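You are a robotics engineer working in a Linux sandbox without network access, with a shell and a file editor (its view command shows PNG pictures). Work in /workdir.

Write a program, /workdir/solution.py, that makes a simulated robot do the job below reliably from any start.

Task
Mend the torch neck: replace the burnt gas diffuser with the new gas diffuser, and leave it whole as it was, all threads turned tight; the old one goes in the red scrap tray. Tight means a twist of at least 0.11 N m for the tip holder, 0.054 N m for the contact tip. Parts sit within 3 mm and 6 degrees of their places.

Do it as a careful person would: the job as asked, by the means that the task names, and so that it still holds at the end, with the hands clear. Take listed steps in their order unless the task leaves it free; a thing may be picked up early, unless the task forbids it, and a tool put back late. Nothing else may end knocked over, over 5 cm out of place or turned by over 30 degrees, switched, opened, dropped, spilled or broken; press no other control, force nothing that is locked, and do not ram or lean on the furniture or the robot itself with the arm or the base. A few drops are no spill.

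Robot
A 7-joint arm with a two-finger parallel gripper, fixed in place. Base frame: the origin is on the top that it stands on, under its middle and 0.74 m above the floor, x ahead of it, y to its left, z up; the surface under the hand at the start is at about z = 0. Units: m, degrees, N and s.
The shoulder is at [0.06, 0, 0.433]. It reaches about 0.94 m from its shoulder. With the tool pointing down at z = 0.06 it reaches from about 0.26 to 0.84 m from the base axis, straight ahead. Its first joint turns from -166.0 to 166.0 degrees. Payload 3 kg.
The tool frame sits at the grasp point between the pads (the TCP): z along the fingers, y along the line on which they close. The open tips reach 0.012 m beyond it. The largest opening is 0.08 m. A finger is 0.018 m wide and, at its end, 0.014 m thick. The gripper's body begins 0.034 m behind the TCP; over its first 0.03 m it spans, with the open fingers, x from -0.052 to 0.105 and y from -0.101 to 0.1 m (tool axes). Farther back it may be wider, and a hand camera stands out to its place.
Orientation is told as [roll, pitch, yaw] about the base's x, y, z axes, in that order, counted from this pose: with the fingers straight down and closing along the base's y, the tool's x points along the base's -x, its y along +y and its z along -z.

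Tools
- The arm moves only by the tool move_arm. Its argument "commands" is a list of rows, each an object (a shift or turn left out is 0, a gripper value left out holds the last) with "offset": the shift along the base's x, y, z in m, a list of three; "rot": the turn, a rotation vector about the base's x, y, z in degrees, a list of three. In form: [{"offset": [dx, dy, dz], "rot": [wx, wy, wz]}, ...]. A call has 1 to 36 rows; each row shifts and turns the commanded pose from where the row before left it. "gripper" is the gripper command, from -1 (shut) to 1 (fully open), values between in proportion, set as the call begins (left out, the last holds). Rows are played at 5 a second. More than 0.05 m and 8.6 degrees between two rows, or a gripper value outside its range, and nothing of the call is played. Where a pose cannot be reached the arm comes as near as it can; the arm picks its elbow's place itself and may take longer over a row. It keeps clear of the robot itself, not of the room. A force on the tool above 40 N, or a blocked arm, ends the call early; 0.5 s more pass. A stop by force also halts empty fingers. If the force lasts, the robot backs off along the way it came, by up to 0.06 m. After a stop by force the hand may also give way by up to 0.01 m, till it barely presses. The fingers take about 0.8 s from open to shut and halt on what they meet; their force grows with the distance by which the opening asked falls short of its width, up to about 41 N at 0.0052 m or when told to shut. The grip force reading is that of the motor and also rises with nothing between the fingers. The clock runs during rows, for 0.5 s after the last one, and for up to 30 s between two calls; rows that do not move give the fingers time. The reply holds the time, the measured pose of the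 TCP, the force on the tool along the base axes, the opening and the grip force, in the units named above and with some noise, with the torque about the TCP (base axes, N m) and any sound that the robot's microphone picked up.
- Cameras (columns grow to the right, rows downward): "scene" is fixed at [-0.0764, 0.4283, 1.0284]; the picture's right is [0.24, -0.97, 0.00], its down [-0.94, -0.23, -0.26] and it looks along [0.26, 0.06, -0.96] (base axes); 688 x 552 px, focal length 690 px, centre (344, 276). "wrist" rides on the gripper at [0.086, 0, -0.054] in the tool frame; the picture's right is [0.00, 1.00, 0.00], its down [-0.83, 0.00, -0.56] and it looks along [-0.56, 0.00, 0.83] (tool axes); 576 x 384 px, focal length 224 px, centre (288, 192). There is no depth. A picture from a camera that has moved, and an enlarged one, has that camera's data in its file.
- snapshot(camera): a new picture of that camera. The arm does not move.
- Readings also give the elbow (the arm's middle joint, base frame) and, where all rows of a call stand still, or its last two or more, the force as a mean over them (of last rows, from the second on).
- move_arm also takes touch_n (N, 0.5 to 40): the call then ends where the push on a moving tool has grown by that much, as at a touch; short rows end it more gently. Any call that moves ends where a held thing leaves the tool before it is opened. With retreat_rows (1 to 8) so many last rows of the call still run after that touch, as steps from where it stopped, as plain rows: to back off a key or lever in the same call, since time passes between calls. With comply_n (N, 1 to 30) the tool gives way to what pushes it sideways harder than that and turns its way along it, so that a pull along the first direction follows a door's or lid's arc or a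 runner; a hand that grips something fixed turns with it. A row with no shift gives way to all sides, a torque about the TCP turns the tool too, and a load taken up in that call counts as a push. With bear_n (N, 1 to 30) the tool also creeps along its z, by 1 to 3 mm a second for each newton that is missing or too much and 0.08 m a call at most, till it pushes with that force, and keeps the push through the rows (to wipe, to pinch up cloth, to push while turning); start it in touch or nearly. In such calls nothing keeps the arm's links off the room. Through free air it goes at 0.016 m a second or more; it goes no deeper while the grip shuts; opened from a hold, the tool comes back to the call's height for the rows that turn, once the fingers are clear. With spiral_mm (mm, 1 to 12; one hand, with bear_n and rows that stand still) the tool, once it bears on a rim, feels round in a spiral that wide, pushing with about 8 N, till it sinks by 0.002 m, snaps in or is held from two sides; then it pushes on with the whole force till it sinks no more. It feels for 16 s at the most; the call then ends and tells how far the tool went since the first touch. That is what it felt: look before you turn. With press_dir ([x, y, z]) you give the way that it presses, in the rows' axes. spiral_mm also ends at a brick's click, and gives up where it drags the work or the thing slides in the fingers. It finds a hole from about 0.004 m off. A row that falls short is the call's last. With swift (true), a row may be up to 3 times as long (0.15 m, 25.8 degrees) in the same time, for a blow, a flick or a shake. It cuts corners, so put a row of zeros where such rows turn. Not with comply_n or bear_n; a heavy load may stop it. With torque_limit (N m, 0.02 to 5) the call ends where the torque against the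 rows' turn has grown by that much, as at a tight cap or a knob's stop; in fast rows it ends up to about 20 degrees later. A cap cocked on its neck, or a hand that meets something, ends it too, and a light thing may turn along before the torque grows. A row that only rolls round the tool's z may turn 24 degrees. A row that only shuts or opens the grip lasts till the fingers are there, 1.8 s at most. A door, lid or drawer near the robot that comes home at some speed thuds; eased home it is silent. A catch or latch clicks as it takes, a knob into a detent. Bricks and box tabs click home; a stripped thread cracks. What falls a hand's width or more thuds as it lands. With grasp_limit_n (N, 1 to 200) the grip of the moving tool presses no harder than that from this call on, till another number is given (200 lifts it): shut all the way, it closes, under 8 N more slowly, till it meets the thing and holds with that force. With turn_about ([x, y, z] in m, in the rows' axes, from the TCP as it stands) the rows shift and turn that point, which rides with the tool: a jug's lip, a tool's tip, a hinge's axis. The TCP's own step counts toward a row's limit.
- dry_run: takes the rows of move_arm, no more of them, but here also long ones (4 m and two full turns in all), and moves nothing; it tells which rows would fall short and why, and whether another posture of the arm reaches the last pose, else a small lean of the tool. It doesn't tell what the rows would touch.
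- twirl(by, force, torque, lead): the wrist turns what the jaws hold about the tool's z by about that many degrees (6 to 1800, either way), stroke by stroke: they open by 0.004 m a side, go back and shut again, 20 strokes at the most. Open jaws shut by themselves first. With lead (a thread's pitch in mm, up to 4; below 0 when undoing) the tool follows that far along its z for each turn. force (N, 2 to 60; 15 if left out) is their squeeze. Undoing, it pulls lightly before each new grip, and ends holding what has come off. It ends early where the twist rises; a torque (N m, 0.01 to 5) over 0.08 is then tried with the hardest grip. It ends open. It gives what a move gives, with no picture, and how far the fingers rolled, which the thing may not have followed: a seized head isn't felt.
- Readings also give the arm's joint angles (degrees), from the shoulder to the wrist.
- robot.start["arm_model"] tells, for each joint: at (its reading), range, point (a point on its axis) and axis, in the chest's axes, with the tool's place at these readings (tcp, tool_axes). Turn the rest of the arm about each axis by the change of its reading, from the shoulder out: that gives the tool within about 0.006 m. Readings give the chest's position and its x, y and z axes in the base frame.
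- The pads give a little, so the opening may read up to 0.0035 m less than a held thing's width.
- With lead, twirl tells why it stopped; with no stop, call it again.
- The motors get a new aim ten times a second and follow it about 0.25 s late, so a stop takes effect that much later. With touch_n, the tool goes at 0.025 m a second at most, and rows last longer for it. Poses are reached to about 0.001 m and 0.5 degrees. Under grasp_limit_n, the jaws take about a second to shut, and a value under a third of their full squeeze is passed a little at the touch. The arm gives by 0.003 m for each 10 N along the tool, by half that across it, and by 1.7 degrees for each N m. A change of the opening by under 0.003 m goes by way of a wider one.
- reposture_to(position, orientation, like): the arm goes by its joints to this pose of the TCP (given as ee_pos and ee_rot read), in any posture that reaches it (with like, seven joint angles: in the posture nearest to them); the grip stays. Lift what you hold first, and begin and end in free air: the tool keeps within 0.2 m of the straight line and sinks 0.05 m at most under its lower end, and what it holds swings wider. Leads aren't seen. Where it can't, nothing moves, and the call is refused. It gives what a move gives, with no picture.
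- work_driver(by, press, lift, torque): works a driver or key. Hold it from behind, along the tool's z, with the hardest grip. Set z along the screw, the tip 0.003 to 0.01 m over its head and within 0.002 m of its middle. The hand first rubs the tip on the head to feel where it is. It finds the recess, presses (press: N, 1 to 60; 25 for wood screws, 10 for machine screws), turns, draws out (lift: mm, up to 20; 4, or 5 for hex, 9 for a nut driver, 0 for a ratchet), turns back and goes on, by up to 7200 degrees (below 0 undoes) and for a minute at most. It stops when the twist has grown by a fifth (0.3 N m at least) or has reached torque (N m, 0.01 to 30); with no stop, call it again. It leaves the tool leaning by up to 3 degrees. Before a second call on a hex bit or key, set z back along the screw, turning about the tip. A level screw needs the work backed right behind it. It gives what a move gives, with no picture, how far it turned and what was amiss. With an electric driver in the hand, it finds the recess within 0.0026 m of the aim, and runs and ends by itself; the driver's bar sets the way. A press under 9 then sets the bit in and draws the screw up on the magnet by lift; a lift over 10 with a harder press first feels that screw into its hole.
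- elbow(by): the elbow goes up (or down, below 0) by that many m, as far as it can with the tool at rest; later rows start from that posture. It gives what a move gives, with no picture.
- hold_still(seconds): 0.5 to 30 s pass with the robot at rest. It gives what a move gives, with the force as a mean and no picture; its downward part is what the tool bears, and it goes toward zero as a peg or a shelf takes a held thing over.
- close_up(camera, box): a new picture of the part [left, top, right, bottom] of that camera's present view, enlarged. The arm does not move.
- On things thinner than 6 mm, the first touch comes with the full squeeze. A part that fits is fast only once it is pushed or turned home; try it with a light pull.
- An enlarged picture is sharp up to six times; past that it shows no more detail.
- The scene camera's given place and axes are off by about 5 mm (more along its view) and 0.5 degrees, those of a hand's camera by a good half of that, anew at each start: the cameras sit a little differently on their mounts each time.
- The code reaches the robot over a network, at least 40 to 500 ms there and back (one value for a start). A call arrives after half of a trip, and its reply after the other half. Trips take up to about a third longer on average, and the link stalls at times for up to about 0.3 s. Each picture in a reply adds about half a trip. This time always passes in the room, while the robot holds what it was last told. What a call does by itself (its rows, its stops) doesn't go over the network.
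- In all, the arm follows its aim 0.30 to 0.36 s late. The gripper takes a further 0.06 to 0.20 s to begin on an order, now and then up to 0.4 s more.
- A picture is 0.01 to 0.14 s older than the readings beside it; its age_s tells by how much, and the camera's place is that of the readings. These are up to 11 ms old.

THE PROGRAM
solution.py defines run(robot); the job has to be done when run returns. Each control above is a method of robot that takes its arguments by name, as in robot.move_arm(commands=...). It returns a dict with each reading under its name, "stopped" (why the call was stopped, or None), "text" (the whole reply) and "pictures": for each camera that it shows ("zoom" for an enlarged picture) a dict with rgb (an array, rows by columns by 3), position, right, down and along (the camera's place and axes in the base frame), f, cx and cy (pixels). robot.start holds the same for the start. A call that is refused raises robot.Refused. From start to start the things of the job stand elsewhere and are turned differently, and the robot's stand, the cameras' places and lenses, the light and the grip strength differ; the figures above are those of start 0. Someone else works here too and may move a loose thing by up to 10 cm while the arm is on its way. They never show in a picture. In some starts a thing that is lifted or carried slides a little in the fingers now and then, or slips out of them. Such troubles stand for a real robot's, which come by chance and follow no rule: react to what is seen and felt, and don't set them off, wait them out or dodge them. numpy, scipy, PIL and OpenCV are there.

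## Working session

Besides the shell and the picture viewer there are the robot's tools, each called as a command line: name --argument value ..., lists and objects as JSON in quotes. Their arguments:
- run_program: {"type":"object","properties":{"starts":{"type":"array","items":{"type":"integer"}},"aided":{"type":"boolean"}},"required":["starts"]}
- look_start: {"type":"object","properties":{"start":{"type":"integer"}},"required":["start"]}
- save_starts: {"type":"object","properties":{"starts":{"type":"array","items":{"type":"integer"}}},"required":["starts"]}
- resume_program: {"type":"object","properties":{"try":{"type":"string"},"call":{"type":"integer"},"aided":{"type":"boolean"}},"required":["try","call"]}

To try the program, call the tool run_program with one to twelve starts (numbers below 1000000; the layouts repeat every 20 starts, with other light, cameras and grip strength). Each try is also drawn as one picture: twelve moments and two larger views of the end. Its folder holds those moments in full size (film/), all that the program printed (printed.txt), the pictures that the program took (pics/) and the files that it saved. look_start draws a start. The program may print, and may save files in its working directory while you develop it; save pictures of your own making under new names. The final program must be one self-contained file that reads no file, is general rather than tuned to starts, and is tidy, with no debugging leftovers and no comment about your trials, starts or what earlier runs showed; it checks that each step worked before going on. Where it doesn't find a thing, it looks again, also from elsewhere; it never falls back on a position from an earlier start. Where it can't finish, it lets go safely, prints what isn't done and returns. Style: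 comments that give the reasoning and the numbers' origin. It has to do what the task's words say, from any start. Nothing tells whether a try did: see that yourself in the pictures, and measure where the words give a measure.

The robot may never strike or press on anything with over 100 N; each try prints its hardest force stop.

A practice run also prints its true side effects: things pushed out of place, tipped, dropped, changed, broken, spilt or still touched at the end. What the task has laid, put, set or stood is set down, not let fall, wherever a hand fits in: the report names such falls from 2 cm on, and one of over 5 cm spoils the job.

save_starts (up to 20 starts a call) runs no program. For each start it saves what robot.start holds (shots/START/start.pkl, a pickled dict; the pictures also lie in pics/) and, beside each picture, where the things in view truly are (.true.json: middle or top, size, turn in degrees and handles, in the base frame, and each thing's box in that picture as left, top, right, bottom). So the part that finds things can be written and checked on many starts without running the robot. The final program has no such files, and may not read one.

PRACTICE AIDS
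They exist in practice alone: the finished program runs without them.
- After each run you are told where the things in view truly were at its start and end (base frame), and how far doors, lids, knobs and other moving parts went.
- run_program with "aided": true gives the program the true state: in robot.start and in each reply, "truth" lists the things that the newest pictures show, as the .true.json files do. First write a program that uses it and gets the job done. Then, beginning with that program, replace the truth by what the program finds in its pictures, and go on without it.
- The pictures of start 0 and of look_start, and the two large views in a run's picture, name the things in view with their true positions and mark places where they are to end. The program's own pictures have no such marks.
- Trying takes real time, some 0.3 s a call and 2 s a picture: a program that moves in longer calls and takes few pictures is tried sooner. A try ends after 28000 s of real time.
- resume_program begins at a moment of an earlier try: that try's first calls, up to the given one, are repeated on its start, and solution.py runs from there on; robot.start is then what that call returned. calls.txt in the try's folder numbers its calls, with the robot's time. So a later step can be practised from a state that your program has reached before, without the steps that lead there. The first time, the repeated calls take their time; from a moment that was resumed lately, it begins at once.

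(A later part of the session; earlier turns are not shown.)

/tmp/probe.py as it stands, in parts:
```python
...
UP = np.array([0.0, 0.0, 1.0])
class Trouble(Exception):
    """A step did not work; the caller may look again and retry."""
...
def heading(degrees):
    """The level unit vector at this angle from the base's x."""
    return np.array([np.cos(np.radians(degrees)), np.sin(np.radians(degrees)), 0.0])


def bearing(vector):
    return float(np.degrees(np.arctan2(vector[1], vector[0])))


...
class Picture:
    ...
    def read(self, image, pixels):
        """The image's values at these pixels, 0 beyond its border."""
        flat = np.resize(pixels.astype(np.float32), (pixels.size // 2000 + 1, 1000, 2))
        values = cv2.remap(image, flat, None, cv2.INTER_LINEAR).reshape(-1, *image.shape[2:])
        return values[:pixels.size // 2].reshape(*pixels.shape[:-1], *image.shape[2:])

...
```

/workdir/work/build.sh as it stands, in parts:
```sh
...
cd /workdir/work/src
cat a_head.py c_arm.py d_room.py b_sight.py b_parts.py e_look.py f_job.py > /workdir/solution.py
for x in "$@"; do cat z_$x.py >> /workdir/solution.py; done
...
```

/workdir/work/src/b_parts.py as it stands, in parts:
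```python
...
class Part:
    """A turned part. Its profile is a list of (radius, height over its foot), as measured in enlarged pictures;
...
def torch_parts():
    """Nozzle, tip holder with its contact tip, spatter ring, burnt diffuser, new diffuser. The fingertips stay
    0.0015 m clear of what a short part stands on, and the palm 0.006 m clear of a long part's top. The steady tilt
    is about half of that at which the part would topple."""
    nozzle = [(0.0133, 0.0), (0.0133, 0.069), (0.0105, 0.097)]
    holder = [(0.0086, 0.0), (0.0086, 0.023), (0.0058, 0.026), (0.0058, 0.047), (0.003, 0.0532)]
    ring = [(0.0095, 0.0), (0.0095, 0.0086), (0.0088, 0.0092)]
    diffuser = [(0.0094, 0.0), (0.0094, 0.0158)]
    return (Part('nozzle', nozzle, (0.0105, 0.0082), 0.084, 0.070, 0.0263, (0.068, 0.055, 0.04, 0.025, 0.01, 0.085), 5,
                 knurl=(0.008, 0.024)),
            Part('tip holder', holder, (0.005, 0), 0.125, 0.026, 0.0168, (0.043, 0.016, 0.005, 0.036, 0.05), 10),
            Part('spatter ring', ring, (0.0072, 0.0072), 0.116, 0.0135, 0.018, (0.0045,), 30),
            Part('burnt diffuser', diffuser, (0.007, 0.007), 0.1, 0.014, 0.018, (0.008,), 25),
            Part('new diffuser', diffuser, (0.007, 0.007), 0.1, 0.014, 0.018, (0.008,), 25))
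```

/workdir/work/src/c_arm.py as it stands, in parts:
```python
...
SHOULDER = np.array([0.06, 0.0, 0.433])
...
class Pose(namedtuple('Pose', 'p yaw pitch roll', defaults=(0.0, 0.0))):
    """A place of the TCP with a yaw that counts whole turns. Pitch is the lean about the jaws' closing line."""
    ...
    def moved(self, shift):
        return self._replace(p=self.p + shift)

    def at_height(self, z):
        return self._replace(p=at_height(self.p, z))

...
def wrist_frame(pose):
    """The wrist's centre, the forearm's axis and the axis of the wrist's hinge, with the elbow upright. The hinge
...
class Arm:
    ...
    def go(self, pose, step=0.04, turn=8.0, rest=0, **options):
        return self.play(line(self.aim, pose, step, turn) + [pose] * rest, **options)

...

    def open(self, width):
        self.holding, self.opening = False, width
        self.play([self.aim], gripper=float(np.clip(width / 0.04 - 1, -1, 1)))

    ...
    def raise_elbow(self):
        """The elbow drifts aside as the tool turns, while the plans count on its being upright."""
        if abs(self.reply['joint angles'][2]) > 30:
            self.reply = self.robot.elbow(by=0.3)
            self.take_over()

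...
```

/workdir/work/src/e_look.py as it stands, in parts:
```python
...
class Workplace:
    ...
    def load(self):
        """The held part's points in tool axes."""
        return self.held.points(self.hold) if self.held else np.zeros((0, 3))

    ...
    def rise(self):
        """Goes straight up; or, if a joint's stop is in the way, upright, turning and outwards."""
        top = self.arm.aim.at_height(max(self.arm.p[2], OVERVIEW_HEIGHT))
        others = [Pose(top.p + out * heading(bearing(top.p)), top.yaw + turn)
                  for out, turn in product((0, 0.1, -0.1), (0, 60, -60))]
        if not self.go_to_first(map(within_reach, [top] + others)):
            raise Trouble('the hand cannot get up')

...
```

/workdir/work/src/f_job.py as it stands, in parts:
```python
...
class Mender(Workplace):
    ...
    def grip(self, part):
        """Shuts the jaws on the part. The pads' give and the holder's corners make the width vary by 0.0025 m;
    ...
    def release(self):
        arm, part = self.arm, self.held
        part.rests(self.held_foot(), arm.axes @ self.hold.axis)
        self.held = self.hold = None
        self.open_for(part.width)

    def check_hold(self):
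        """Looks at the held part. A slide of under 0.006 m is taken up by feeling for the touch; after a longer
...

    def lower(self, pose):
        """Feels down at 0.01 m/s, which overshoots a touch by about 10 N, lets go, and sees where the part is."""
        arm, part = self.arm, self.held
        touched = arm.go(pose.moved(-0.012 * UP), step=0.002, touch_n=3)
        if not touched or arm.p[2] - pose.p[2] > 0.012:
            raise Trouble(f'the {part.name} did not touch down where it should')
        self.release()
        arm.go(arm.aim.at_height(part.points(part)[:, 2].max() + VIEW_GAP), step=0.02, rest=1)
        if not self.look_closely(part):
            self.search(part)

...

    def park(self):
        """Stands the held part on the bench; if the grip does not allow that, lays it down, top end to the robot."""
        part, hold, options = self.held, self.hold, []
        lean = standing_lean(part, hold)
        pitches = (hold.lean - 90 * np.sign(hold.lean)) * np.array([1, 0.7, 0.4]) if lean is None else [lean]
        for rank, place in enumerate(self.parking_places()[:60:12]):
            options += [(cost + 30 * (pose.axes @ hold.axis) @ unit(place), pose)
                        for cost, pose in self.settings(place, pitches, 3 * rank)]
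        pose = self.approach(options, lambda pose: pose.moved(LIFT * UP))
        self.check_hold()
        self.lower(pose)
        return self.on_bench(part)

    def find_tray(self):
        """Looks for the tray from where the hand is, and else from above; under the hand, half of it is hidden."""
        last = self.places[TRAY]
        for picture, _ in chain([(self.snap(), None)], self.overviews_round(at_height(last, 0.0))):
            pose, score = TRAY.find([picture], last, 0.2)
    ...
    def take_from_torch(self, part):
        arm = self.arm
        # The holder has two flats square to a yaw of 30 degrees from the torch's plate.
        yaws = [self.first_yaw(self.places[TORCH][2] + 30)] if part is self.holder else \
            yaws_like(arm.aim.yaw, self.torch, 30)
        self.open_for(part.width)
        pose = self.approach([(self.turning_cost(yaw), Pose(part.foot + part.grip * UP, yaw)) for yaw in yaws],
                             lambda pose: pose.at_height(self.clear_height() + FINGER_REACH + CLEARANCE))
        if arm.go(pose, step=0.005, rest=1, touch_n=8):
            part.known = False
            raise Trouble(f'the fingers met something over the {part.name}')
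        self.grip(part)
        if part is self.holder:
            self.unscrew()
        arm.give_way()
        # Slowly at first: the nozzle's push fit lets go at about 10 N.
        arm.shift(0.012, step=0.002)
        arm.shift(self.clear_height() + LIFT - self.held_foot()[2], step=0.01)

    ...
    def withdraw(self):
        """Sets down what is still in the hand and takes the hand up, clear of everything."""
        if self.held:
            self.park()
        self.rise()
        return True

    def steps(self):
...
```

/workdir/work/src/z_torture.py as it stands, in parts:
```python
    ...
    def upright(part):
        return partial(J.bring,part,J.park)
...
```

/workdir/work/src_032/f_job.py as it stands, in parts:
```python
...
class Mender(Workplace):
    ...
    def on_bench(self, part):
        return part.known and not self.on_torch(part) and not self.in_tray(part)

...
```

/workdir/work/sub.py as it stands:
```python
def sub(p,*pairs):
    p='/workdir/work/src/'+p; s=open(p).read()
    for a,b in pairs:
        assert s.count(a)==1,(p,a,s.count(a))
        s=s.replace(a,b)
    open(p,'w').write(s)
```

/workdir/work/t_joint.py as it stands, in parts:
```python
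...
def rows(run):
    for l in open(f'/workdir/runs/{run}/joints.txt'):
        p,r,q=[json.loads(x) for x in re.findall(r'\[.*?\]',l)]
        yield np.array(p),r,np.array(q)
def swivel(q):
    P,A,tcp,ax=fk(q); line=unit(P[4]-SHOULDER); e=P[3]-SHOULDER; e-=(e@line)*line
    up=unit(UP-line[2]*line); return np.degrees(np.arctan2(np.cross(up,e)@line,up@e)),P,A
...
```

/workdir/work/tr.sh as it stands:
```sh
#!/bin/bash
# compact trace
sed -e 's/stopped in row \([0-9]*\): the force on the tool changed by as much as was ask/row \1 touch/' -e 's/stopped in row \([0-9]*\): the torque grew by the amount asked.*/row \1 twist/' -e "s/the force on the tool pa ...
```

```bash
cd /workdir; work/tr.sh runs/037_start27 | head -70; echo ------; work/tr.sh runs/037_start29 | sed -n 1,60p
```

```text
[0 t=0.0 pic0] find_torch
[1 t=0.0 pic1] straighten
     elbow [52.4, 35.0, 21.0, 80.8, -4.5, 99.4, 14.3]
[14 t=24.0 pic4] calibrate
     camera [-2.6018 -3.1929  3.425 ] [ 0.2394  0.5006 90.9924] ['red', 'tan', 'teal', 'white'] [0.24, 0.5, 0.133]
[26 t=52.5 pic10] search:new diffuser
     elbow [33.3, 20.3, 35.6, 130.7, -21.4, 33.9, -113.8]
     seen new diffuser True [0.3092 0.3079 0.    ]  err [-1.8 -0.1  0. ] S24 L42 S22 L41 S20 L42 S23 L57 tw50 b258? S28 L53 tw53 b243? S23 L64 tw59 b246? S76 tw54 b244 L44 
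[37 t=60.4 pic18] take_from_torch:nozzle
     elbow [43.9, -3.9, 35.5, 140.1, -48.9, 38.3, -77.3]
     grip [0.2386, 0.4997, 0.1544] [0.2, 0.0, -164.6]
    ! 46 {} 87.5 [0.2387, 0.4996, 0.1648] [0.2, 0.1, -164.6] F [-0.5, 0.7, -1.3] Tz 0.01 w 0.026  pop []
[47 t=91.0 pic18] park:nozzle
     elbow [28.6, 10.8, 41.9, 130.2, -10.9, 42.4, -117.3]
     hold 0.64 slide 1.1 swing -1
    ! 52 {'touch_n': 3} 103.7 [0.0784, 0.5016, 0.0704] [-0.1, 0.2, -164.9] F [-0.2, -0.1, -1.3] Tz -0.03 w 0.026 row 25 touch  []
     seen nozzle True [0.079  0.5026 0.    ]  err [-1.   0.6 -0.5] S75 tw29 b89 L36 
[56 t=107.2 pic21] take_from_torch:tip holder
     elbow [59.7, 28.0, 24.2, 134.1, -30.2, 22.7, -85.5]
[63 t=128.1 pic21] unscrew:tip holder
    ! 90 {'gripper': -1.0, 'grasp_limit_n': 200} 191.4 [0.2402, 0.5002, 0.1569] [-0.2, -0.1, 0.8] F [0.3, 0.3, 0.3] Tz -0.01 w 0.0149 stopped in row 1: FORCE40
[103 t=217.3 pic21] park:tip holder
     elbow [35.3, 22.8, 33.5, 130.2, -23.2, 32.8, -154.6]
     hold 0.64 slide 0.8 swing 1
    ! 108 {'touch_n': 3} 230.2 [0.1393, 0.361, 0.0277] [0.1, 0.6, -119.0] F [-0.3, -0.1, -0.1] Tz 0.02 w 0.0149 row 25 touch  []
     seen tip holder True [0.1383 0.3599 0.    ]  err [-0.7 -1.1  0. ] S74 tw32 b86 L32 
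[112 t=233.6 pic24] take_from_torch:spatter ring
     grip [0.2396, 0.4998, 0.1278] [-0.2, -0.4, -119.0]
[121 t=254.3 pic24] park:spatter ring
     elbow [49.1, 22.4, 19.8, 130.3, -14.6, 29.6, -160.7]
     hold 0.61 slide 0.4 swing -0
    ! 126 {'touch_n': 3} 265.5 [0.0993, 0.64, 0.028] [0.3, 0.0, -119.1] F [-1.0, 0.7, 1.5] Tz 0.0 w 0.0183 row 18 touch  []
   TROUBLE in park the spatter ring did not touch down where it should []
[128 t=267.9 pic25] park:spatter ring
     hold 0.74 slide 0.1 swing -0
    ! 132 {'touch_n': 3} 277.0 [0.0982, 0.6412, 0.0279] [-0.1, -0.5, -159.1] F [0.7, -0.2, -0.1] Tz 0.0 w 0.0183 row 17 touch  []
   TROUBLE in park the spatter ring did not touch down where it should []
[134 t=279.4 pic26] park:spatter ring
     hold 0.74 slide 0.1 swing 0
    ! 138 {'touch_n': 3} 288.8 [0.0988, 0.6398, 0.0278] [-0.1, -0.6, 160.8] F [-0.1, 0.6, 0.6] Tz -0.03 w 0.0183 row 18 touch  []
   TROUBLE in park the spatter ring did not touch down where it should []
[140 t=291.2 pic27] park:spatter ring
     hold 0.71 slide 0.1 swing 0
    ! 144 {'touch_n': 3} 300.3 [0.0992, 0.642, 0.0279] [0.0, -0.4, 120.8] F [0.0, 0.5, 0.5] Tz 0.03 w 0.0183 row 17 touch  []
   TROUBLE in park the spatter ring did not touch down where it should []
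[146 t=302.7 pic28] park:spatter ring
     hold 0.56 slide -0.0 swing 0
    ! 150 {'touch_n': 3} 311.9 [0.0987, 0.6404, 0.0277] [-0.1, -0.4, 80.7] F [-0.1, -0.1, 0.8] Tz 0.01 w 0.0183 row 17 touch  []
   TROUBLE in park the spatter ring did not touch down where it should []
[150 t=311.9 pic29] park:spatter ring
     hold 0.52 slide -0.3 swing -0
    ! 154 {'touch_n': 3} 320.1 [0.0998, 0.6409, 0.0279] [-0.1, -0.3, 80.7] F [-0.1, 0.4, 0.7] Tz 0.0 w 0.0183 row 17 touch  []
   TROUBLE in park the spatter ring did not touch down where it should []
[156 t=322.6 pic30] park:spatter ring
     hold 0.65 slide 0.1 swing -0
    ! 160 {'touch_n': 3} 331.8 [0.0994, 0.6412, 0.0278] [0.1, -0.2, 40.7] F [-0.5, -0.6, -0.1] Tz 0.0 w 0.0183 row 17 touch  []
   TROUBLE in park the spatter ring did not touch down where it should []
[162 t=334.2 pic31] park:spatter ring
     hold 0.55 slide 0.4 swing 0
    ! 166 {'touch_n': 3} 343.6 [0.1005, 0.6409, 0.0276] [0.1, -0.5, 1.0] F [-0.3, -0.4, -0.1] Tz -0.01 w 0.0183 row 18 touch  []
   TROUBLE in park the spatter ring did not touch down where it should []
[168 t=346.0 pic32] park:spatter ring
     hold 0.52 slide 0.3 swing 0
    ! 172 {'touch_n': 3} 354.7 [-0.0407, 0.6205, 0.028] [0.1, -0.5, 1.0] F [0.3, 0.0, 0.2] Tz 0.01 w 0.0183 row 17 touch  []
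   TROUBLE in park the spatter ring did not touch down where it should []
[174 t=357.1 pic33] park:spatter ring
     hold 0.60 slide 0.0 swing -0
    ! 178 {'touch_n': 3} 366.1 [-0.0392, 0.6214, 0.028] [0.0, -0.6, 40.7] F [0.4, -0.1, 0.9] Tz -0.03 w 0.0183 row 18 touch  []
   TROUBLE in park the spatter ring did not touch down where it should []
------
[0 t=0.0 pic0] find_torch
[1 t=0.0 pic1] straighten
     elbow [-48.5, 31.6, 24.3, 87.6, -9.0, 97.4, 7.6]
[14 t=19.2 pic4] calibrate
     camera [-2.8868 -0.0101  3.4645] [ 0.4999 -0.2411  0.528 ] ['red', 'tan', 'teal', 'white'] [0.5, -0.24, 0.133]
[26 t=44.1 pic10] search:new diffuser
     elbow [-63.9, 15.2, 33.9, 136.6, -16.5, 31.7, -125.9]
     seen new diffuser True [ 0.1035 -0.2366  0.    ]  err [ 0.5 -0.6  0. ] S21 L40 S23 L40 S23 L30 S25 L57 tw53 b246? S24 L63 tw58 b216? S26 L52 tw53 b230? S65 tw56 b213 L48 tw52 b145? S21 L42 S23 L42 S25 L40 S22 L41 S18 L34 S26 
[46 t=51.1 pic27] take_from_torch:nozzle
     elbow [-57.4, -13.6, 35.6, 150.3, -45.5, 26.8, -87.5]
     grip [0.5011, -0.2429, 0.1547] [0.3, 0.3, 105.2]
    ! 55 {} 86.5 [0.501, -0.2422, 0.1655] [0.5, 0.2, 105.1] F [-1.8, 0.7, -1.9] Tz 0.0 w 0.0259  pop []
[56 t=90.0 pic27] park:nozzle
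     elbow [-68.0, 5.5, 39.1, 135.6, -6.1, 40.3, -129.5]
     hold 0.51 slide 0.6 swing -0
    ! 61 {'touch_n': 3} 101.8 [0.5007, -0.0843, 0.0707] [0.0, 0.3, 105.0] F [-0.1, 0.3, -1.7] Tz 0.01 w 0.0259 row 26 touch  []
     seen nozzle True [ 0.5004 -0.0832  0.    ]  err [ 0.4 -1.2 -0.5] S80 tw26 b72 L38 
[65 t=104.8 pic30] take_from_torch:tip holder
[71 t=122.7 pic30] unscrew:tip holder
[110 t=204.3 pic30] park:tip holder
     elbow [-62.2, 17.7, 31.4, 136.5, -18.5, 29.8, -165.8]
     hold 0.67 slide -0.1 swing 0
    ! 115 {'touch_n': 3} 216.6 [0.3196, -0.3405, 0.0279] [0.0, -0.2, 130.6] F [-0.3, 0.2, 0.4] Tz 0.01 w 0.015 row 26 touch  []
     seen tip holder True [ 0.3201 -0.3422  0.    ]  err [-0.9 -0.2  0. ] S74 tw36 b94 L33 
[119 t=219.6 pic33] take_from_torch:spatter ring
     grip [0.4995, -0.2417, 0.1281] [0.0, -0.2, 130.6]
[128 t=238.3 pic33] park:spatter ring
     hold 0.73 slide 0.1 swing -0
    ! 132 {'touch_n': 3} 247.1 [0.6602, -0.0812, 0.0282] [-0.2, 0.0, 130.7] F [-0.7, -0.3, 0.5] Tz -0.03 w 0.0176 row 17 touch  []
   TROUBLE in park the spatter ring did not touch down where it should []
[134 t=249.0 pic34] park:spatter ring
     hold 0.74 slide -0.4 swing -0
    ! 138 {'touch_n': 3} 257.2 [0.659, -0.0798, 0.0282] [-0.1, 0.0, 90.6] F [0.4, -0.2, 0.2] Tz 0.02 w 0.0176 row 18 touch  []
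   TROUBLE in park the spatter ring did not touch down where it should []
[140 t=259.2 pic35] park:spatter ring
     hold 0.72 slide 0.1 swing 0
    ! 144 {'touch_n': 3} 267.4 [0.6592, -0.0817, 0.0281] [0.2, 0.0, 50.6] F [0.0, -0.2, 1.0] Tz 0.0 w 0.0176 row 17 touch  []
   TROUBLE in park the spatter ring did not touch down where it should []
[146 t=269.4 pic36] park:spatter ring
     hold 0.55 slide -0.7 swing -0
    ! 150 {'touch_n': 3} 277.6 [0.661, -0.081, 0.028] [0.0, 0.1, 10.8] F [-0.5, 0.7, 0.9] Tz -0.01 w 0.0176 row 18 touch  []
   TROUBLE in park the spatter ring did not touch down where it should []
[152 t=279.6 pic37] park:spatter ring
     hold 0.53 slide -0.8 swing 0
    ! 156 {'touch_n': 3} 288.0 [0.6592, -0.0806, 0.0281] [0.0, -0.1, -29.3] F [-0.4, -1.0, 0.2] Tz -0.02 w 0.0176 row 18 touch  []
   TROUBLE in park the spatter ring did not touch down where it should []
[156 t=288.0 pic38] park:spatter ring
     hold 0.54 slide -0.9 swing 0
    ! 160 {'touch_n': 3} 295.2 [0.6597, -0.0816, 0.0282] [0.0, -0.1, -29.3] F [0.1, -0.6, 0.4] Tz 0.01 w 0.0176 row 17 touch  []
   TROUBLE in park the spatter ring did not touch down where it should []
[162 t=297.2 pic39] park:spatter ring
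     hold 0.52 slide -1.6 swing 0
    ! 166 {'touch_n': 3} 305.2 [0.6596, -0.0815, 0.0281] [0.1, 0.1, -69.1] F [1.1, -0.5, 1.2] Tz -0.01 w 0.0176 row 17 touch  []
   TROUBLE in park the spatter ring did not touch down where it should []
[168 t=307.2 pic40] park:spatter ring
     hold 0.52 slide -1.6 swing -0
    ! 172 {'touch_n': 3} 315.3 [0.6608, -0.0811, 0.0281] [0.1, 0.2, -109.5] F [-0.1, 0.3, 0.8] Tz 0.02 w 0.0176 row 17 touch  []
   TROUBLE in park the spatter ring did not touch down where it should []
[174 t=317.3 pic41] park:spatter ring
     hold 0.55 slide -1.4 swing 0
```

```bash
cd /workdir; for s in 22 23 24 25 28 30; do echo == $s; work/tr.sh runs/037_start$s | grep -A4 -E "take_from_torch:(spatter|burnt)" | grep -E "take_from|grip|inhand"; done; diff <(cat work/src_032/b_parts.py | grep -A12 "def torch_parts") <(cat work/src/b_parts.py | grep -A12 "def torch_parts")
```

```text
== 22
[108 t=196.1 pic22] take_from_torch:spatter ring
     grip [0.5509, 0.1897, 0.1292] [0.0, -0.2, -169.2]
[125 t=224.9 pic25] take_from_torch:burnt diffuser
     grip [0.5495, 0.19, 0.1138] [0.0, 0.0, 130.7]
== 23
[103 t=191.4 pic18] take_from_torch:spatter ring
     grip [0.1889, 0.4505, 0.129] [-0.2, -0.1, -119.0]
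[121 t=222.2 pic21] take_from_torch:burnt diffuser
     grip [0.1894, 0.4502, 0.1137] [0.2, 0.2, -118.9]
== 24
[107 t=220.9 pic18] take_from_torch:spatter ring
     grip [0.24, 0.4993, 0.1293] [0.0, 0.1, -120.3]
[124 t=255.9 pic21] take_from_torch:burnt diffuser
     grip [0.241, 0.4994, 0.1133] [0.0, 0.0, -140.5]
   TROUBLE in take_from_torch the force on the hand was too high []
[141 t=285.9 pic23] take_from_torch:burnt diffuser
     grip [0.2412, 0.5, 0.1136] [0.0, -0.3, -170.2]
== 25
[113 t=211.8 pic24] take_from_torch:spatter ring
     grip [0.2405, 0.4006, 0.1283] [0.0, -0.1, -119.5]
[131 t=244.7 pic27] take_from_torch:burnt diffuser
     grip [0.24, 0.401, 0.1133] [0.0, -0.2, -159.6]
== 28
[104 t=209.8 pic18] take_from_torch:spatter ring
     grip [0.0901, 0.5504, 0.1284] [0.0, 0.1, -119.8]
[121 t=241.4 pic21] take_from_torch:burnt diffuser
     grip [0.0899, 0.5508, 0.1146] [0.2, 0.2, -159.7]
== 30
[124 t=219.4 pic37] take_from_torch:spatter ring
     grip [0.498, 0.2403, 0.1307] [-0.1, 0.0, -170.7]
[141 t=251.1 pic40] take_from_torch:burnt diffuser
     grip [0.4981, 0.2402, 0.1129] [-0.1, 0.1, -170.7]
9,13c9,13
<     return (Part('nozzle', nozzle, (0.0105, 0.0082), 0.084, 0.070, 0.0263, 0.068, 5),
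<             Part('tip holder', holder, (0.005, 0), 0.125, 0.026, 0.0168, 0.043, 10),
<             Part('spatter ring', ring, (0.0072, 0.0072), 0.116, 0.0135, 0.018, 0.0045, 30),
<             Part('burnt diffuser', diffuser, (0.007, 0.007), 0.1, 0.014, 0.018, 0.008, 25),
<             Part('new diffuser', diffuser, (0.007, 0.007), 0.1, 0.014, 0.018, 0.008, 25))
---
>     return (Part('nozzle', nozzle, (0.0105, 0.0082), 0.084, 0.070, 0.0263, (0.068, 0.055, 0.04, 0.025, 0.01, 0.085), 5,
>                  knurl=(0.008, 0.024)),
>             Part('tip holder', holder, (0.005, 0), 0.125, 0.026, 0.0168, (0.043, 0.016, 0.005, 0.036, 0.05), 10),
>             Part('spatter ring', ring, (0.0072, 0.0072), 0.116, 0.0135, 0.018, (0.0045,), 30),
>             Part('burnt diffuser', diffuser, (0.007, 0.007), 0.1, 0.014, 0.018, (0.008,), 25),
```

```bash
cd /workdir; work/tr.sh runs/037_start24 | sed -n '/take_from_torch:burnt/,/take_from_bench/p' | head -30; for s in 22 25 28; do echo == $s;  work/tr.sh runs/037_start$s | grep -B8 -A8 TROUBLE; done; grep -h -A1 "take_from_torch:spatter" runs/03[0-7]*/trace.txt | grep grip | awk '{print $4}' | tr -d ']' | sort | tr '\n' ' '
```

```text
[124 t=255.9 pic21] take_from_torch:burnt diffuser
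     grip [0.241, 0.4994, 0.1133] [0.0, 0.0, -140.5]
    ! 133 {} 275.9 [0.2389, 0.4989, 0.144] [0.0, -0.1, -140.4] F [0.1, 0.6, -0.3] Tz 0.07 w 0.0091 stopped in row 6: the force on the tool passed its limit at 46 N (the   []
   TROUBLE in take_from_torch the force on the hand was too high []
[137 t=283.4 pic21] search:burnt diffuser
     seen burnt diffuser True [0.2402 0.4992 0.0998]  err [ 0.2 -0.8 -0.2] 0.60 
     seen burnt diffuser True [0.2402 0.4992 0.0998]  err [ 0.2 -0.8 -0.2]  
[141 t=285.9 pic23] take_from_torch:burnt diffuser
     grip [0.2412, 0.5, 0.1136] [0.0, -0.3, -170.2]
[150 t=303.5 pic23] scrap:burnt diffuser
    ! 156 {'touch_n': 3} 319.6 [0.1419, 0.6298, 0.0174] [0.0, -0.2, -170.5] F [0.1, 0.2, 1.5] Tz -0.03 w 0.018 row 26 touch  []
     seen burnt diffuser True [0.1408 0.6284 0.004 ]  err [-0.2 -0.6  0. ] S77 tw54 b96 L47 tw54 b50? 
[160 t=323.4 pic26] take_from_bench:new diffuser
== 22
     seen spatter ring True [0.5913 0.3111 0.    ]  err [ 1.3  0.1 -0.5] S67 tw41 b129 L53 tw48 b121 
[125 t=224.9 pic25] take_from_torch:burnt diffuser
     grip [0.5495, 0.19, 0.1138] [0.0, 0.0, 130.7]
[134 t=242.7 pic25] scrap:burnt diffuser
    ! 140 {'touch_n': 3} 257.2 [0.3794, 0.28, 0.0178] [0.0, 0.0, 130.8] F [-0.6, -1.6, -0.1] Tz -0.01 w 0.0179 row 25 touch  []
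     seen burnt diffuser True [0.3802 0.2797 0.004 ]  err [ 0.2 -0.3  0. ] S67 tw47 b89 L49 tw47 b88 
[144 t=259.9 pic28] take_from_bench:new diffuser
     seen new diffuser True [0.8177 0.187  0.014 ]  err [0.7 0.  0. ] S77 tw50 b216 L43 
   TROUBLE in take_from_bench the new diffuser needs another grip []
[152 t=272.4 pic30] take_from_bench:new diffuser
     seen new diffuser True [0.8175 0.1869 0.014 ]  err [ 0.5 -0.1  0. ] S76 tw52 b231 L43 
     grip [0.8185, 0.1861, 0.0294] [-0.2, 20.0, 149.9]
[163 t=288.4 pic32] park:new diffuser
     hold 0.51 slide 0.6 swing -0
    ! 167 {'touch_n': 3} 298.4 [0.6727, -0.0704, 0.0156] [-0.2, 20.0, 149.9] F [-0.3, 0.1, 0.0] Tz 0.0 w 0.0183 row 25 touch  []
     seen new diffuser True [ 0.6716 -0.0694  0.    ]  err [0.6 0.6 0. ] S79 tw51 b244 L42 
[171 t=301.1 pic35] take_from_bench:new diffuser
== 25
     grip [0.24, 0.401, 0.1133] [0.0, -0.2, -159.6]
[140 t=264.5 pic27] scrap:burnt diffuser
     elbow [24.6, 13.0, 37.6, 148.3, -20.3, 22.8, -120.1]
    ! 147 {'touch_n': 3} 280.3 [0.1536, 0.5677, 0.0176] [-0.1, -0.1, -179.5] F [-0.8, 0.1, 0.2] Tz 0.0 w 0.0176 row 25 touch  []
     seen burnt diffuser True [0.1536 0.5679 0.004 ]  err [0.6 0.9 0. ] S76 tw56 b59 L47 tw41 b41 
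[151 t=283.1 pic30] take_from_bench:new diffuser
   MOVED new gas diffuser [0.347, 0.147, 0.008] [0.408, 0.146, 0.008] 0 293.8
     seen new diffuser False [0.3491 0.1479 0.    ]  err None S3 L5 ([0.412, 0.145, 0.008], 0)
   TROUBLE in take_from_bench the new diffuser is not where it was []
[159 t=298.0 pic32] search:new diffuser
     seen new diffuser True [0.4128 0.1441 0.    ]  err [ 0.8 -0.9  0. ] S78 tw58 b251 L44 
[163 t=301.7 pic34] take_from_bench:new diffuser
     seen new diffuser True [0.4122 0.1459 0.    ]  err [0.2 0.9 0. ] S77 tw51 b178 L53 tw55 b122 
     grip [0.4124, 0.1464, 0.0137] [0.0, -0.1, 130.4]
[174 t=322.7 pic36] thread_on:new diffuser
     hold 0.61 slide 0.2 swing 0
    ! 179 {'touch_n': 6} 337.7 [0.2396, 0.4011, 0.1137] [0.0, -0.1, 130.4] F [-0.1, -1.2, -0.2] Tz -0.01 w 0.0183 row 7 touche  []
== 28
[121 t=241.4 pic21] take_from_torch:burnt diffuser
     grip [0.0899, 0.5508, 0.1146] [0.2, 0.2, -159.7]
[130 t=259.4 pic21] scrap:burnt diffuser
    ! 136 {'touch_n': 3} 279.2 [0.0001, 0.7781, 0.0201] [0.1, -11.9, 100.3] F [0.3, 1.4, 0.8] Tz 0.05 w 0.018 row 25 touch  []
     seen burnt diffuser True [-0.0015  0.7814  0.004 ]  err [-0.5  0.4  0. ] S72 tw54 b79 L48 tw39 b70 
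[140 t=282.6 pic24] take_from_bench:new diffuser
   MOVED new gas diffuser [0.0, 0.455, 0.008] [-0.047, 0.436, 0.008] 0 295.8
     seen new diffuser False [-0.0015  0.457   0.    ]  err None S3 L9 ([-0.047, 0.436, 0.008], 0)
   TROUBLE in take_from_bench the new diffuser is not where it was []
[148 t=300.4 pic26] search:new diffuser
     seen new diffuser True [-0.0471  0.4377  0.    ]  err [-0.1  1.7  0. ] S82 tw61 b261 L44 
[152 t=303.8 pic28] take_from_bench:new diffuser
     seen new diffuser True [-0.0483  0.437   0.    ]  err [-1.3  1.   0. ] S78 tw53 b253 L45 tw49 b205? 
     grip [-0.0482, 0.4374, 0.0136] [0.2, 0.2, 110.3]
[163 t=328.3 pic30] thread_on:new diffuser
     hold 0.70 slide 0.0 swing 0
    ! 168 {'touch_n': 6} 342.9 [0.0892, 0.5516, 0.1135] [0.2, 0.2, 110.3] F [0.2, 0.3, 0.9] Tz 0.0 w 0.0178 row 7 touche  []
0.1278 0.1281 0.1283 0.1284 0.1286 0.1287 0.1287 0.1289 0.1289 0.129 0.129 0.129 0.129 0.1292 0.1293 0.1294 0.1295 0.1296 0.1296 0.1297 0.1298 0.1299 0.1299 0.13 0.13 0.1303 0.1303 0.1304 0.1306 0.1307 
```

```bash
cd /workdir; grep -c spiral runs/037_start*/trace.txt; grep -c elbow runs/037_start*/trace.txt; cat work/fk.py; cat work/t_joint.py; head -c 600 runs/037_start27/calls.txt; grep -n elbow runs/037_start27/calls.txt | head -3; python - <<'E'
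import pickle
s=pickle.load(open('/workdir/shots/0/start.pkl','rb')); print([k for k in s]); print(s['elbow'])
E
```

```text
runs/037_start22/trace.txt:0
runs/037_start23/trace.txt:1
runs/037_start24/trace.txt:0
runs/037_start25/trace.txt:0
runs/037_start27/trace.txt:0
runs/037_start28/trace.txt:1
runs/037_start29/trace.txt:0
runs/037_start30/trace.txt:1
runs/037_start22/trace.txt:6
runs/037_start23/trace.txt:6
runs/037_start24/trace.txt:6
runs/037_start25/trace.txt:9
runs/037_start27/trace.txt:7
runs/037_start28/trace.txt:5
runs/037_start29/trace.txt:5
runs/037_start30/trace.txt:5
import pickle,numpy as np
from scipy.spatial.transform import Rotation as R
m=pickle.load(open('/workdir/shots/0/start.pkl','rb'))['arm_model']
def fk(q):
    Rm=np.eye(3); t=np.zeros(3); P=[];A=[]
    for a,p,q0,qq in zip(m['axis'],m['point'],m['at'],q):
        a=np.array(a);p=np.array(p); P.append(Rm@p+t+[0,0,.433]); A.append(Rm@a)
        r=R.from_rotvec(a/np.linalg.norm(a)*np.radians(qq-q0)).as_matrix()
        t=Rm@(p-r@p)+t; Rm=Rm@r
    return np.array(P),np.array(A),Rm@np.array(m['tcp'])+t+[0,0,.433],Rm@np.array(m['tool_axes']).T
from lib import *
from fk import fk
import re
def rows(run):
    for l in open(f'/workdir/runs/{run}/joints.txt'):
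        p,r,q=[json.loads(x) for x in re.findall(r'\[.*?\]',l)]
        yield np.array(p),r,np.array(q)
def swivel(q):
    P,A,tcp,ax=fk(q); line=unit(P[4]-SHOULDER); e=P[3]-SHOULDER; e-=(e@line)*line
    up=unit(UP-line[2]*line); return np.degrees(np.arctan2(np.cross(up,e)@line,up@e)),P,A
if __name__=='__main__':
  for run in sys.argv[1:]:
    last=None; out=[]
    for p,r,q in rows(run):
        if last is not None and np.linalg.norm(p-last[0])<.05 and abs(q-last[1]).max()<25: continue
        last=p,q; s,P,A=swivel(q); w,f,h=wrist_frame(Pose(p,r[2],r[1],r[0]))
        print(p.round(2),np.round(r),q.round().astype(int),'swivel %.0f wrist err %.3f hinge %.2f'%(s,np.linalg.norm(w-P[4]),np.linalg.norm(h-A[5])))
1 0.2 s snapshot
2 1.9 s dry_run
3 4.2 s move_arm
4 7.6 s reposture_to
5 8.0 s dry_run
6 11.3 s move_arm
7 11.6 s snapshot
8 14.6 s elbow
9 15.0 s dry_run
10 17.2 s move_arm
11 17.5 s snapshot
12 18.2 s dry_run
13 24.0 s move_arm
14 24.4 s snapshot
15 32.8 s dry_run
16 39.8 s move_arm
17 40.1 s snapshot
18 40.7 s close_up
19 41.7 s dry_run
20 46.1 s move_arm
21 46.5 s snapshot
22 47.1 s close_up
23 48.1 s dry_run
24 52.5 s move_arm
25 52.9 s snapshot
26 53.4 s close_up
27 57.0 s elbow
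28 57.4 s dry_run
29 60.4 s move_arm
30 60.8 s snapshot
31 62.6 s close_up
32 63.6 s close_up
33 64.5 s close_8:8 14.6 s elbow
27:27 57.0 s elbow
39:39 72.9 s elbow
['stopped', 'text', 'time_s', 'ee_pos', 'ee_rot', 'force', 'ft_torque', 'grip_width', 'grip_force', 'joint angles', 'elbow', 'chest position', 'chest axes', 'pictures', 'arm_model']
[0.0093, -0.0504, 0.7509]
```

```bash
cd /workdir/work; cat > t_elb.py <<'E'
from t_joint import *
for run in sys.argv[1:]:
    R=list(rows(run)); tr=open(f'/workdir/runs/{run}/trace.txt').read()
    E=[json.loads(x) for x in re.findall(r'elbow (\[.*?\])',tr)]
    for i,(p,r,q) in enumerate(R):
        if list(q) in E and i and list(R[i-1][2]) not in E:
            out=[]
            for p_,r_,q_ in R[i-1:i+1]:
                s,P,A=swivel(q_); w,f,h=wrist_frame(Pose(p_,r_[2],r_[1],r_[0]))
                out.append('swivel %4.0f j3 %4.0f aside %.3f werr %.3f'%(s,q_[2],(P[3]-SHOULDER)@heading(bearing(w-SHOULDER)+90),np.linalg.norm(w-P[4])))
            print(run,' -> '.join(out),((p-R[i-1][0])*1000).round(1))
E
OMP_NUM_THREADS=1 python t_elb.py 037_start22 037_start25 037_start27 037_start29; cd ..; for s in 23 28 30; do work/tr.sh runs/037_start$s | grep -B4 -A3 spiral; done
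```

```text
037_start22 swivel   16 j3   30 aside -0.056 werr 0.014 -> swivel   10 j3   20 aside -0.035 werr 0.009 [-0.2  0.2  0.1]
037_start22 swivel   15 j3   43 aside -0.081 werr 0.028 -> swivel   11 j3   34 aside -0.060 werr 0.021 [0.1 0.  0.1]
037_start22 swivel    6 j3   40 aside -0.034 werr 0.010 -> swivel    6 j3   40 aside -0.034 werr 0.011 [-0.1  0.1 -0.1]
037_start22 swivel   24 j3   53 aside -0.131 werr 0.043 -> swivel    9 j3   26 aside -0.050 werr 0.018 [ 0.3 -0.1  0.3]
037_start22 swivel   13 j3   30 aside -0.074 werr 0.028 -> swivel    8 j3   20 aside -0.046 werr 0.018 [ 0.1 -0.4 -0.3]
037_start25 swivel    9 j3   30 aside -0.038 werr 0.008 -> swivel    8 j3   30 aside -0.037 werr 0.008 [0.  0.  0.1]
037_start25 swivel    2 j3   24 aside -0.014 werr 0.005 -> swivel    3 j3   32 aside -0.019 werr 0.008 [ 0.4 -0.6  0.5]
037_start25 swivel  -24 j3   50 aside 0.126 werr 0.032 -> swivel   -4 j3   12 aside 0.025 werr 0.001 [0.8 0.6 0.3]
037_start25 swivel   17 j3   62 aside -0.103 werr 0.040 -> swivel    5 j3   30 aside -0.029 werr 0.012 [-0.2  0.3  0.2]
037_start25 swivel    7 j3   33 aside -0.044 werr 0.021 -> swivel    7 j3   33 aside -0.044 werr 0.020 [-0.1  0.2  0. ]
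037_start25 swivel   10 j3   22 aside -0.072 werr 0.042 -> swivel    8 j3   38 aside -0.051 werr 0.023 [-0.8  0.  68.5]
037_start25 swivel   10 j3   32 aside -0.068 werr 0.034 -> swivel    5 j3   17 aside -0.035 werr 0.019 [ 0.   0.1 -0.2]
037_start27 swivel   19 j3   32 aside -0.059 werr 0.016 -> swivel   12 j3   21 aside -0.038 werr 0.010 [-0.1  0.1  0.2]
037_start27 swivel   16 j3   44 aside -0.087 werr 0.029 -> swivel   12 j3   36 aside -0.065 werr 0.023 [ 0.   0.  -0.1]
037_start27 swivel   -2 j3   36 aside 0.012 werr 0.002 -> swivel   -2 j3   36 aside 0.012 werr 0.002 [ 0.1  0.  -0.1]
037_start27 swivel    7 j3   42 aside -0.039 werr 0.012 -> swivel    7 j3   42 aside -0.038 werr 0.011 [-0.2  0.1 -0.1]
037_start27 swivel   15 j3   31 aside -0.093 werr 0.040 -> swivel   11 j3   24 aside -0.072 werr 0.033 [0.1 0.5 0.2]
037_start27 swivel   22 j3   49 aside -0.118 werr 0.040 -> swivel   12 j3   34 aside -0.069 werr 0.024 [0.  0.4 0.4]
037_start27 swivel   13 j3   32 aside -0.073 werr 0.027 -> swivel    7 j3   20 aside -0.043 werr 0.016 [ 0.2  1.1 -0.4]
037_start29 swivel   18 j3   34 aside -0.063 werr 0.016 -> swivel   13 j3   24 aside -0.044 werr 0.011 [-0.1 -0.2  0.1]
037_start29 swivel   12 j3   45 aside -0.071 werr 0.025 -> swivel    8 j3   34 aside -0.049 werr 0.018 [ 0.1  0.  -0.2]
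037_start29 swivel   -8 j3   36 aside 0.044 werr 0.003 -> swivel   -8 j3   36 aside 0.044 werr 0.003 [ 0.   0.  -0.1]
037_start29 swivel   11 j3   28 aside -0.070 werr 0.029 -> swivel    4 j3   39 aside -0.019 werr 0.006 [  0.2  -1.2 128.8]
037_start29 swivel   28 j3   61 aside -0.150 werr 0.049 -> swivel    9 j3   31 aside -0.054 werr 0.021 [-0.2 -0.1  0.3]
[195 t=355.5 pic36] screw_on:tip holder
[195 t=355.5 pic36] thread_on:tip holder
     hold 0.70 slide 1.8 swing 3
    ! 199 {'touch_n': 6} 365.4 [0.1895, 0.4508, 0.1584] [0.0, 0.2, -151.2] F [-0.5, -0.8, 0.0] Tz -0.01 w 0.0164 row 27 touch  []
    ! 200 {'bear_n': 8, 'spiral_mm': 4} 371.2 [0.1893, 0.4495, 0.1552] [0.2, 0.3, -151.3] F [-0.2, -1.2, 1.0] Tz 0.03 w 0.0163 stopped in row 5: it sank and bears again, or is held from two sides;   []
    ! 201 {'touch_n': 6} 372.3 [0.1893, 0.4495, 0.1552] [0.1, 0.4, -151.3] F [0.5, 0.1, -0.5] Tz -0.01 w 0.0163 row 3 touche  []
    ! 227 {'torque_limit': 0.06} 434.1 [0.1902, 0.4498, 0.1491] [0.0, 0.1, -28.9] F [-0.4, 0.1, 0.3] Tz -0.06 w 0.0162 row 31 twist
    ! 232 {'torque_limit': 0.13} 444.6 [0.1901, 0.4507, 0.1509] [-0.1, -0.1, 82.0] F [1.1, -0.5, 0.4] Tz -0.1 w 0.0163 row 7 twist
[206 t=407.2 pic40] screw_on:tip holder
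[206 t=407.2 pic40] thread_on:tip holder
     hold 0.73 slide 0.3 swing -2
    ! 210 {'touch_n': 6} 419.1 [0.0882, 0.5514, 0.1595] [-0.1, -0.1, -137.9] F [0.0, -0.4, 0.4] Tz -0.02 w 0.0165 row 25 touch  []
    ! 211 {'bear_n': 8, 'spiral_mm': 4} 428.6 [0.0881, 0.5482, 0.1557] [-0.3, 0.6, -138.0] F [0.3, 2.4, 0.4] Tz -0.01 w 0.0166 stopped in row 5: it sank and bears again, or is held from two sides;   []
    ! 212 {'touch_n': 6} 430.1 [0.0881, 0.5482, 0.1557] [-0.3, 0.6, -138.0] F [-0.4, 0.7, 1.4] Tz -0.02 w 0.0166 row 3 touche  []
    ! 238 {'torque_limit': 0.06} 495.0 [0.0907, 0.5498, 0.1498] [-0.1, -0.2, -15.8] F [1.9, -1.3, 0.7] Tz -0.08 w 0.0164 row 31 twist
    ! 243 {'torque_limit': 0.13} 505.9 [0.0901, 0.5505, 0.1514] [-0.1, -0.1, 93.0] F [0.2, 1.3, -0.2] Tz -0.1 w 0.0164 row 8 twist
[234 t=420.4 pic60] screw_on:tip holder
[234 t=420.4 pic60] thread_on:tip holder
     hold 0.62 slide 0.5 swing 2
    ! 238 {'touch_n': 6} 430.5 [0.5029, 0.2407, 0.1599] [0.0, 0.1, 163.7] F [0.0, 0.1, -0.9] Tz 0.01 w 0.0173 row 27 touch  []
    ! 239 {'bear_n': 8, 'spiral_mm': 4} 437.6 [0.4998, 0.2402, 0.156] [0.0, 0.2, 163.8] F [0.2, 0.5, 0.5] Tz -0.01 w 0.0172 stopped in row 5: it sank and bears again, or is held from two sides;   []
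    ! 240 {'touch_n': 6} 439.0 [0.4998, 0.2403, 0.156] [0.0, 0.2, 163.8] F [-0.7, 0.2, 0.2] Tz -0.01 w 0.0172 row 4 touche  []
    ! 266 {'torque_limit': 0.06} 502.8 [0.5003, 0.239, 0.1509] [0.1, -0.3, -68.0] F [0.2, 1.6, -0.9] Tz -0.04 w 0.0164 row 31 twist
    ! 271 {'torque_limit': 0.13} 511.9 [0.5, 0.2401, 0.1518] [-0.2, 0.1, 44.9] F [0.8, -0.8, 0.4] Tz -0.13 w 0.0162 row 6 twist
```

```bash
cd /workdir/work; cp -r src src_037; cat sub.py; python - <<'E'
from sub import sub
sub('c_arm.py',
('''    def open(self, width):
''','''    def make_up_height(self):
        """The arm may stick 0.0015 m over or under its command: this commands the rest of the way."""
        wanted, self.aim = self.aim, self.aim.at_height(self.p[2])
        self.go(wanted, rest=1)

    def open(self, width):
'''),
('''        """The elbow drifts aside as the tool turns, while the plans count on its being upright."""
        if abs(self.reply['joint angles'][2]) > 30:
''','''        """The elbow drifts aside as the tool turns, while the plans count on its being upright; up to 0.08 m of
        that shifts the wrist by 0.03 m at most."""
        left = heading(bearing(wrist_frame(self.aim)[0] - SHOULDER) + 90)
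        if abs((self.reply['elbow'] - SHOULDER) @ left) > 0.08:
'''))
sub('b_parts.py',
("0.116, 0.0135, 0.018","0.116, 0.0145, 0.018"),
("Part('burnt diffuser', diffuser, (0.007, 0.007), 0.1, 0.014,","Part('burnt diffuser', diffuser, (0.007, 0.007), 0.1, 0.0145,"),
("Part('new diffuser', diffuser, (0.007, 0.007), 0.1, 0.014,","Part('new diffuser', diffuser, (0.007, 0.007), 0.1, 0.0145,"),
("    0.0015 m clear of what a short part stands on","    0.0025 m clear of what a short part stands on"))
sub('f_job.py',
('''    def lower(self, pose):
        """Feels down at 0.01 m/s, which overshoots a touch by about 10 N, lets go, and sees where the part is."""
        arm, part = self.arm, self.held
        touched = arm.go(pose.moved(-0.012 * UP), step=0.002, touch_n=3)
        if not touched or arm.p[2] - pose.p[2] > 0.012:
''','''    def feel_down(self, pose):
        """Feels down at 0.01 m/s, which overshoots a touch by about 10 N; tells whether it came near that pose."""
        return self.arm.go(pose.moved(-0.012 * UP), step=0.002, touch_n=3) and self.arm.p[2] - pose.p[2] < 0.012

    def lower(self, pose):
        """Sets the held part down, and sees where it is."""
        arm, part = self.arm, self.held
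        if not self.feel_down(pose):
'''),
('''    def park(self):
        """Stands the held part on the bench; if the grip does not allow that, lays it down, top end to the robot."""
''','''    def carry_to_parking(self):
        """Goes over a parking place and gives the pose that stands the held part there; if the grip does not allow
        that, the one that lays it down, top end to the robot."""
'''),
('''        self.check_hold()
        self.lower(pose)
        return self.on_bench(part)
''','''        self.check_hold()
        return pose

    def park(self):
        part = self.held
        self.lower(self.carry_to_parking())
        return self.on_bench(part)
'''),
('''            raise Trouble(f'the fingers met something over the {part.name}')
        self.grip(part)
''','''            raise Trouble(f'the fingers met something over the {part.name}')
        if part.short:
            # What lies beneath is just as wide: fingers that reach too low would take it along.
            arm.make_up_height()
        self.grip(part)
'''),
('''        if self.held:
            self.park()
        self.rise()
''','''        if self.held:
            self.feel_down(self.carry_to_parking())
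            self.release()
        self.rise()
'''))
E
cd ..; work/build.sh dev
```

```text
def sub(p,*pairs):
    p='/workdir/work/src/'+p; s=open(p).read()
    for a,b in pairs:
        assert s.count(a)==1,(p,a,s.count(a))
        s=s.replace(a,b)
    open(p,'w').write(s)
1822 /workdir/solution.py
```

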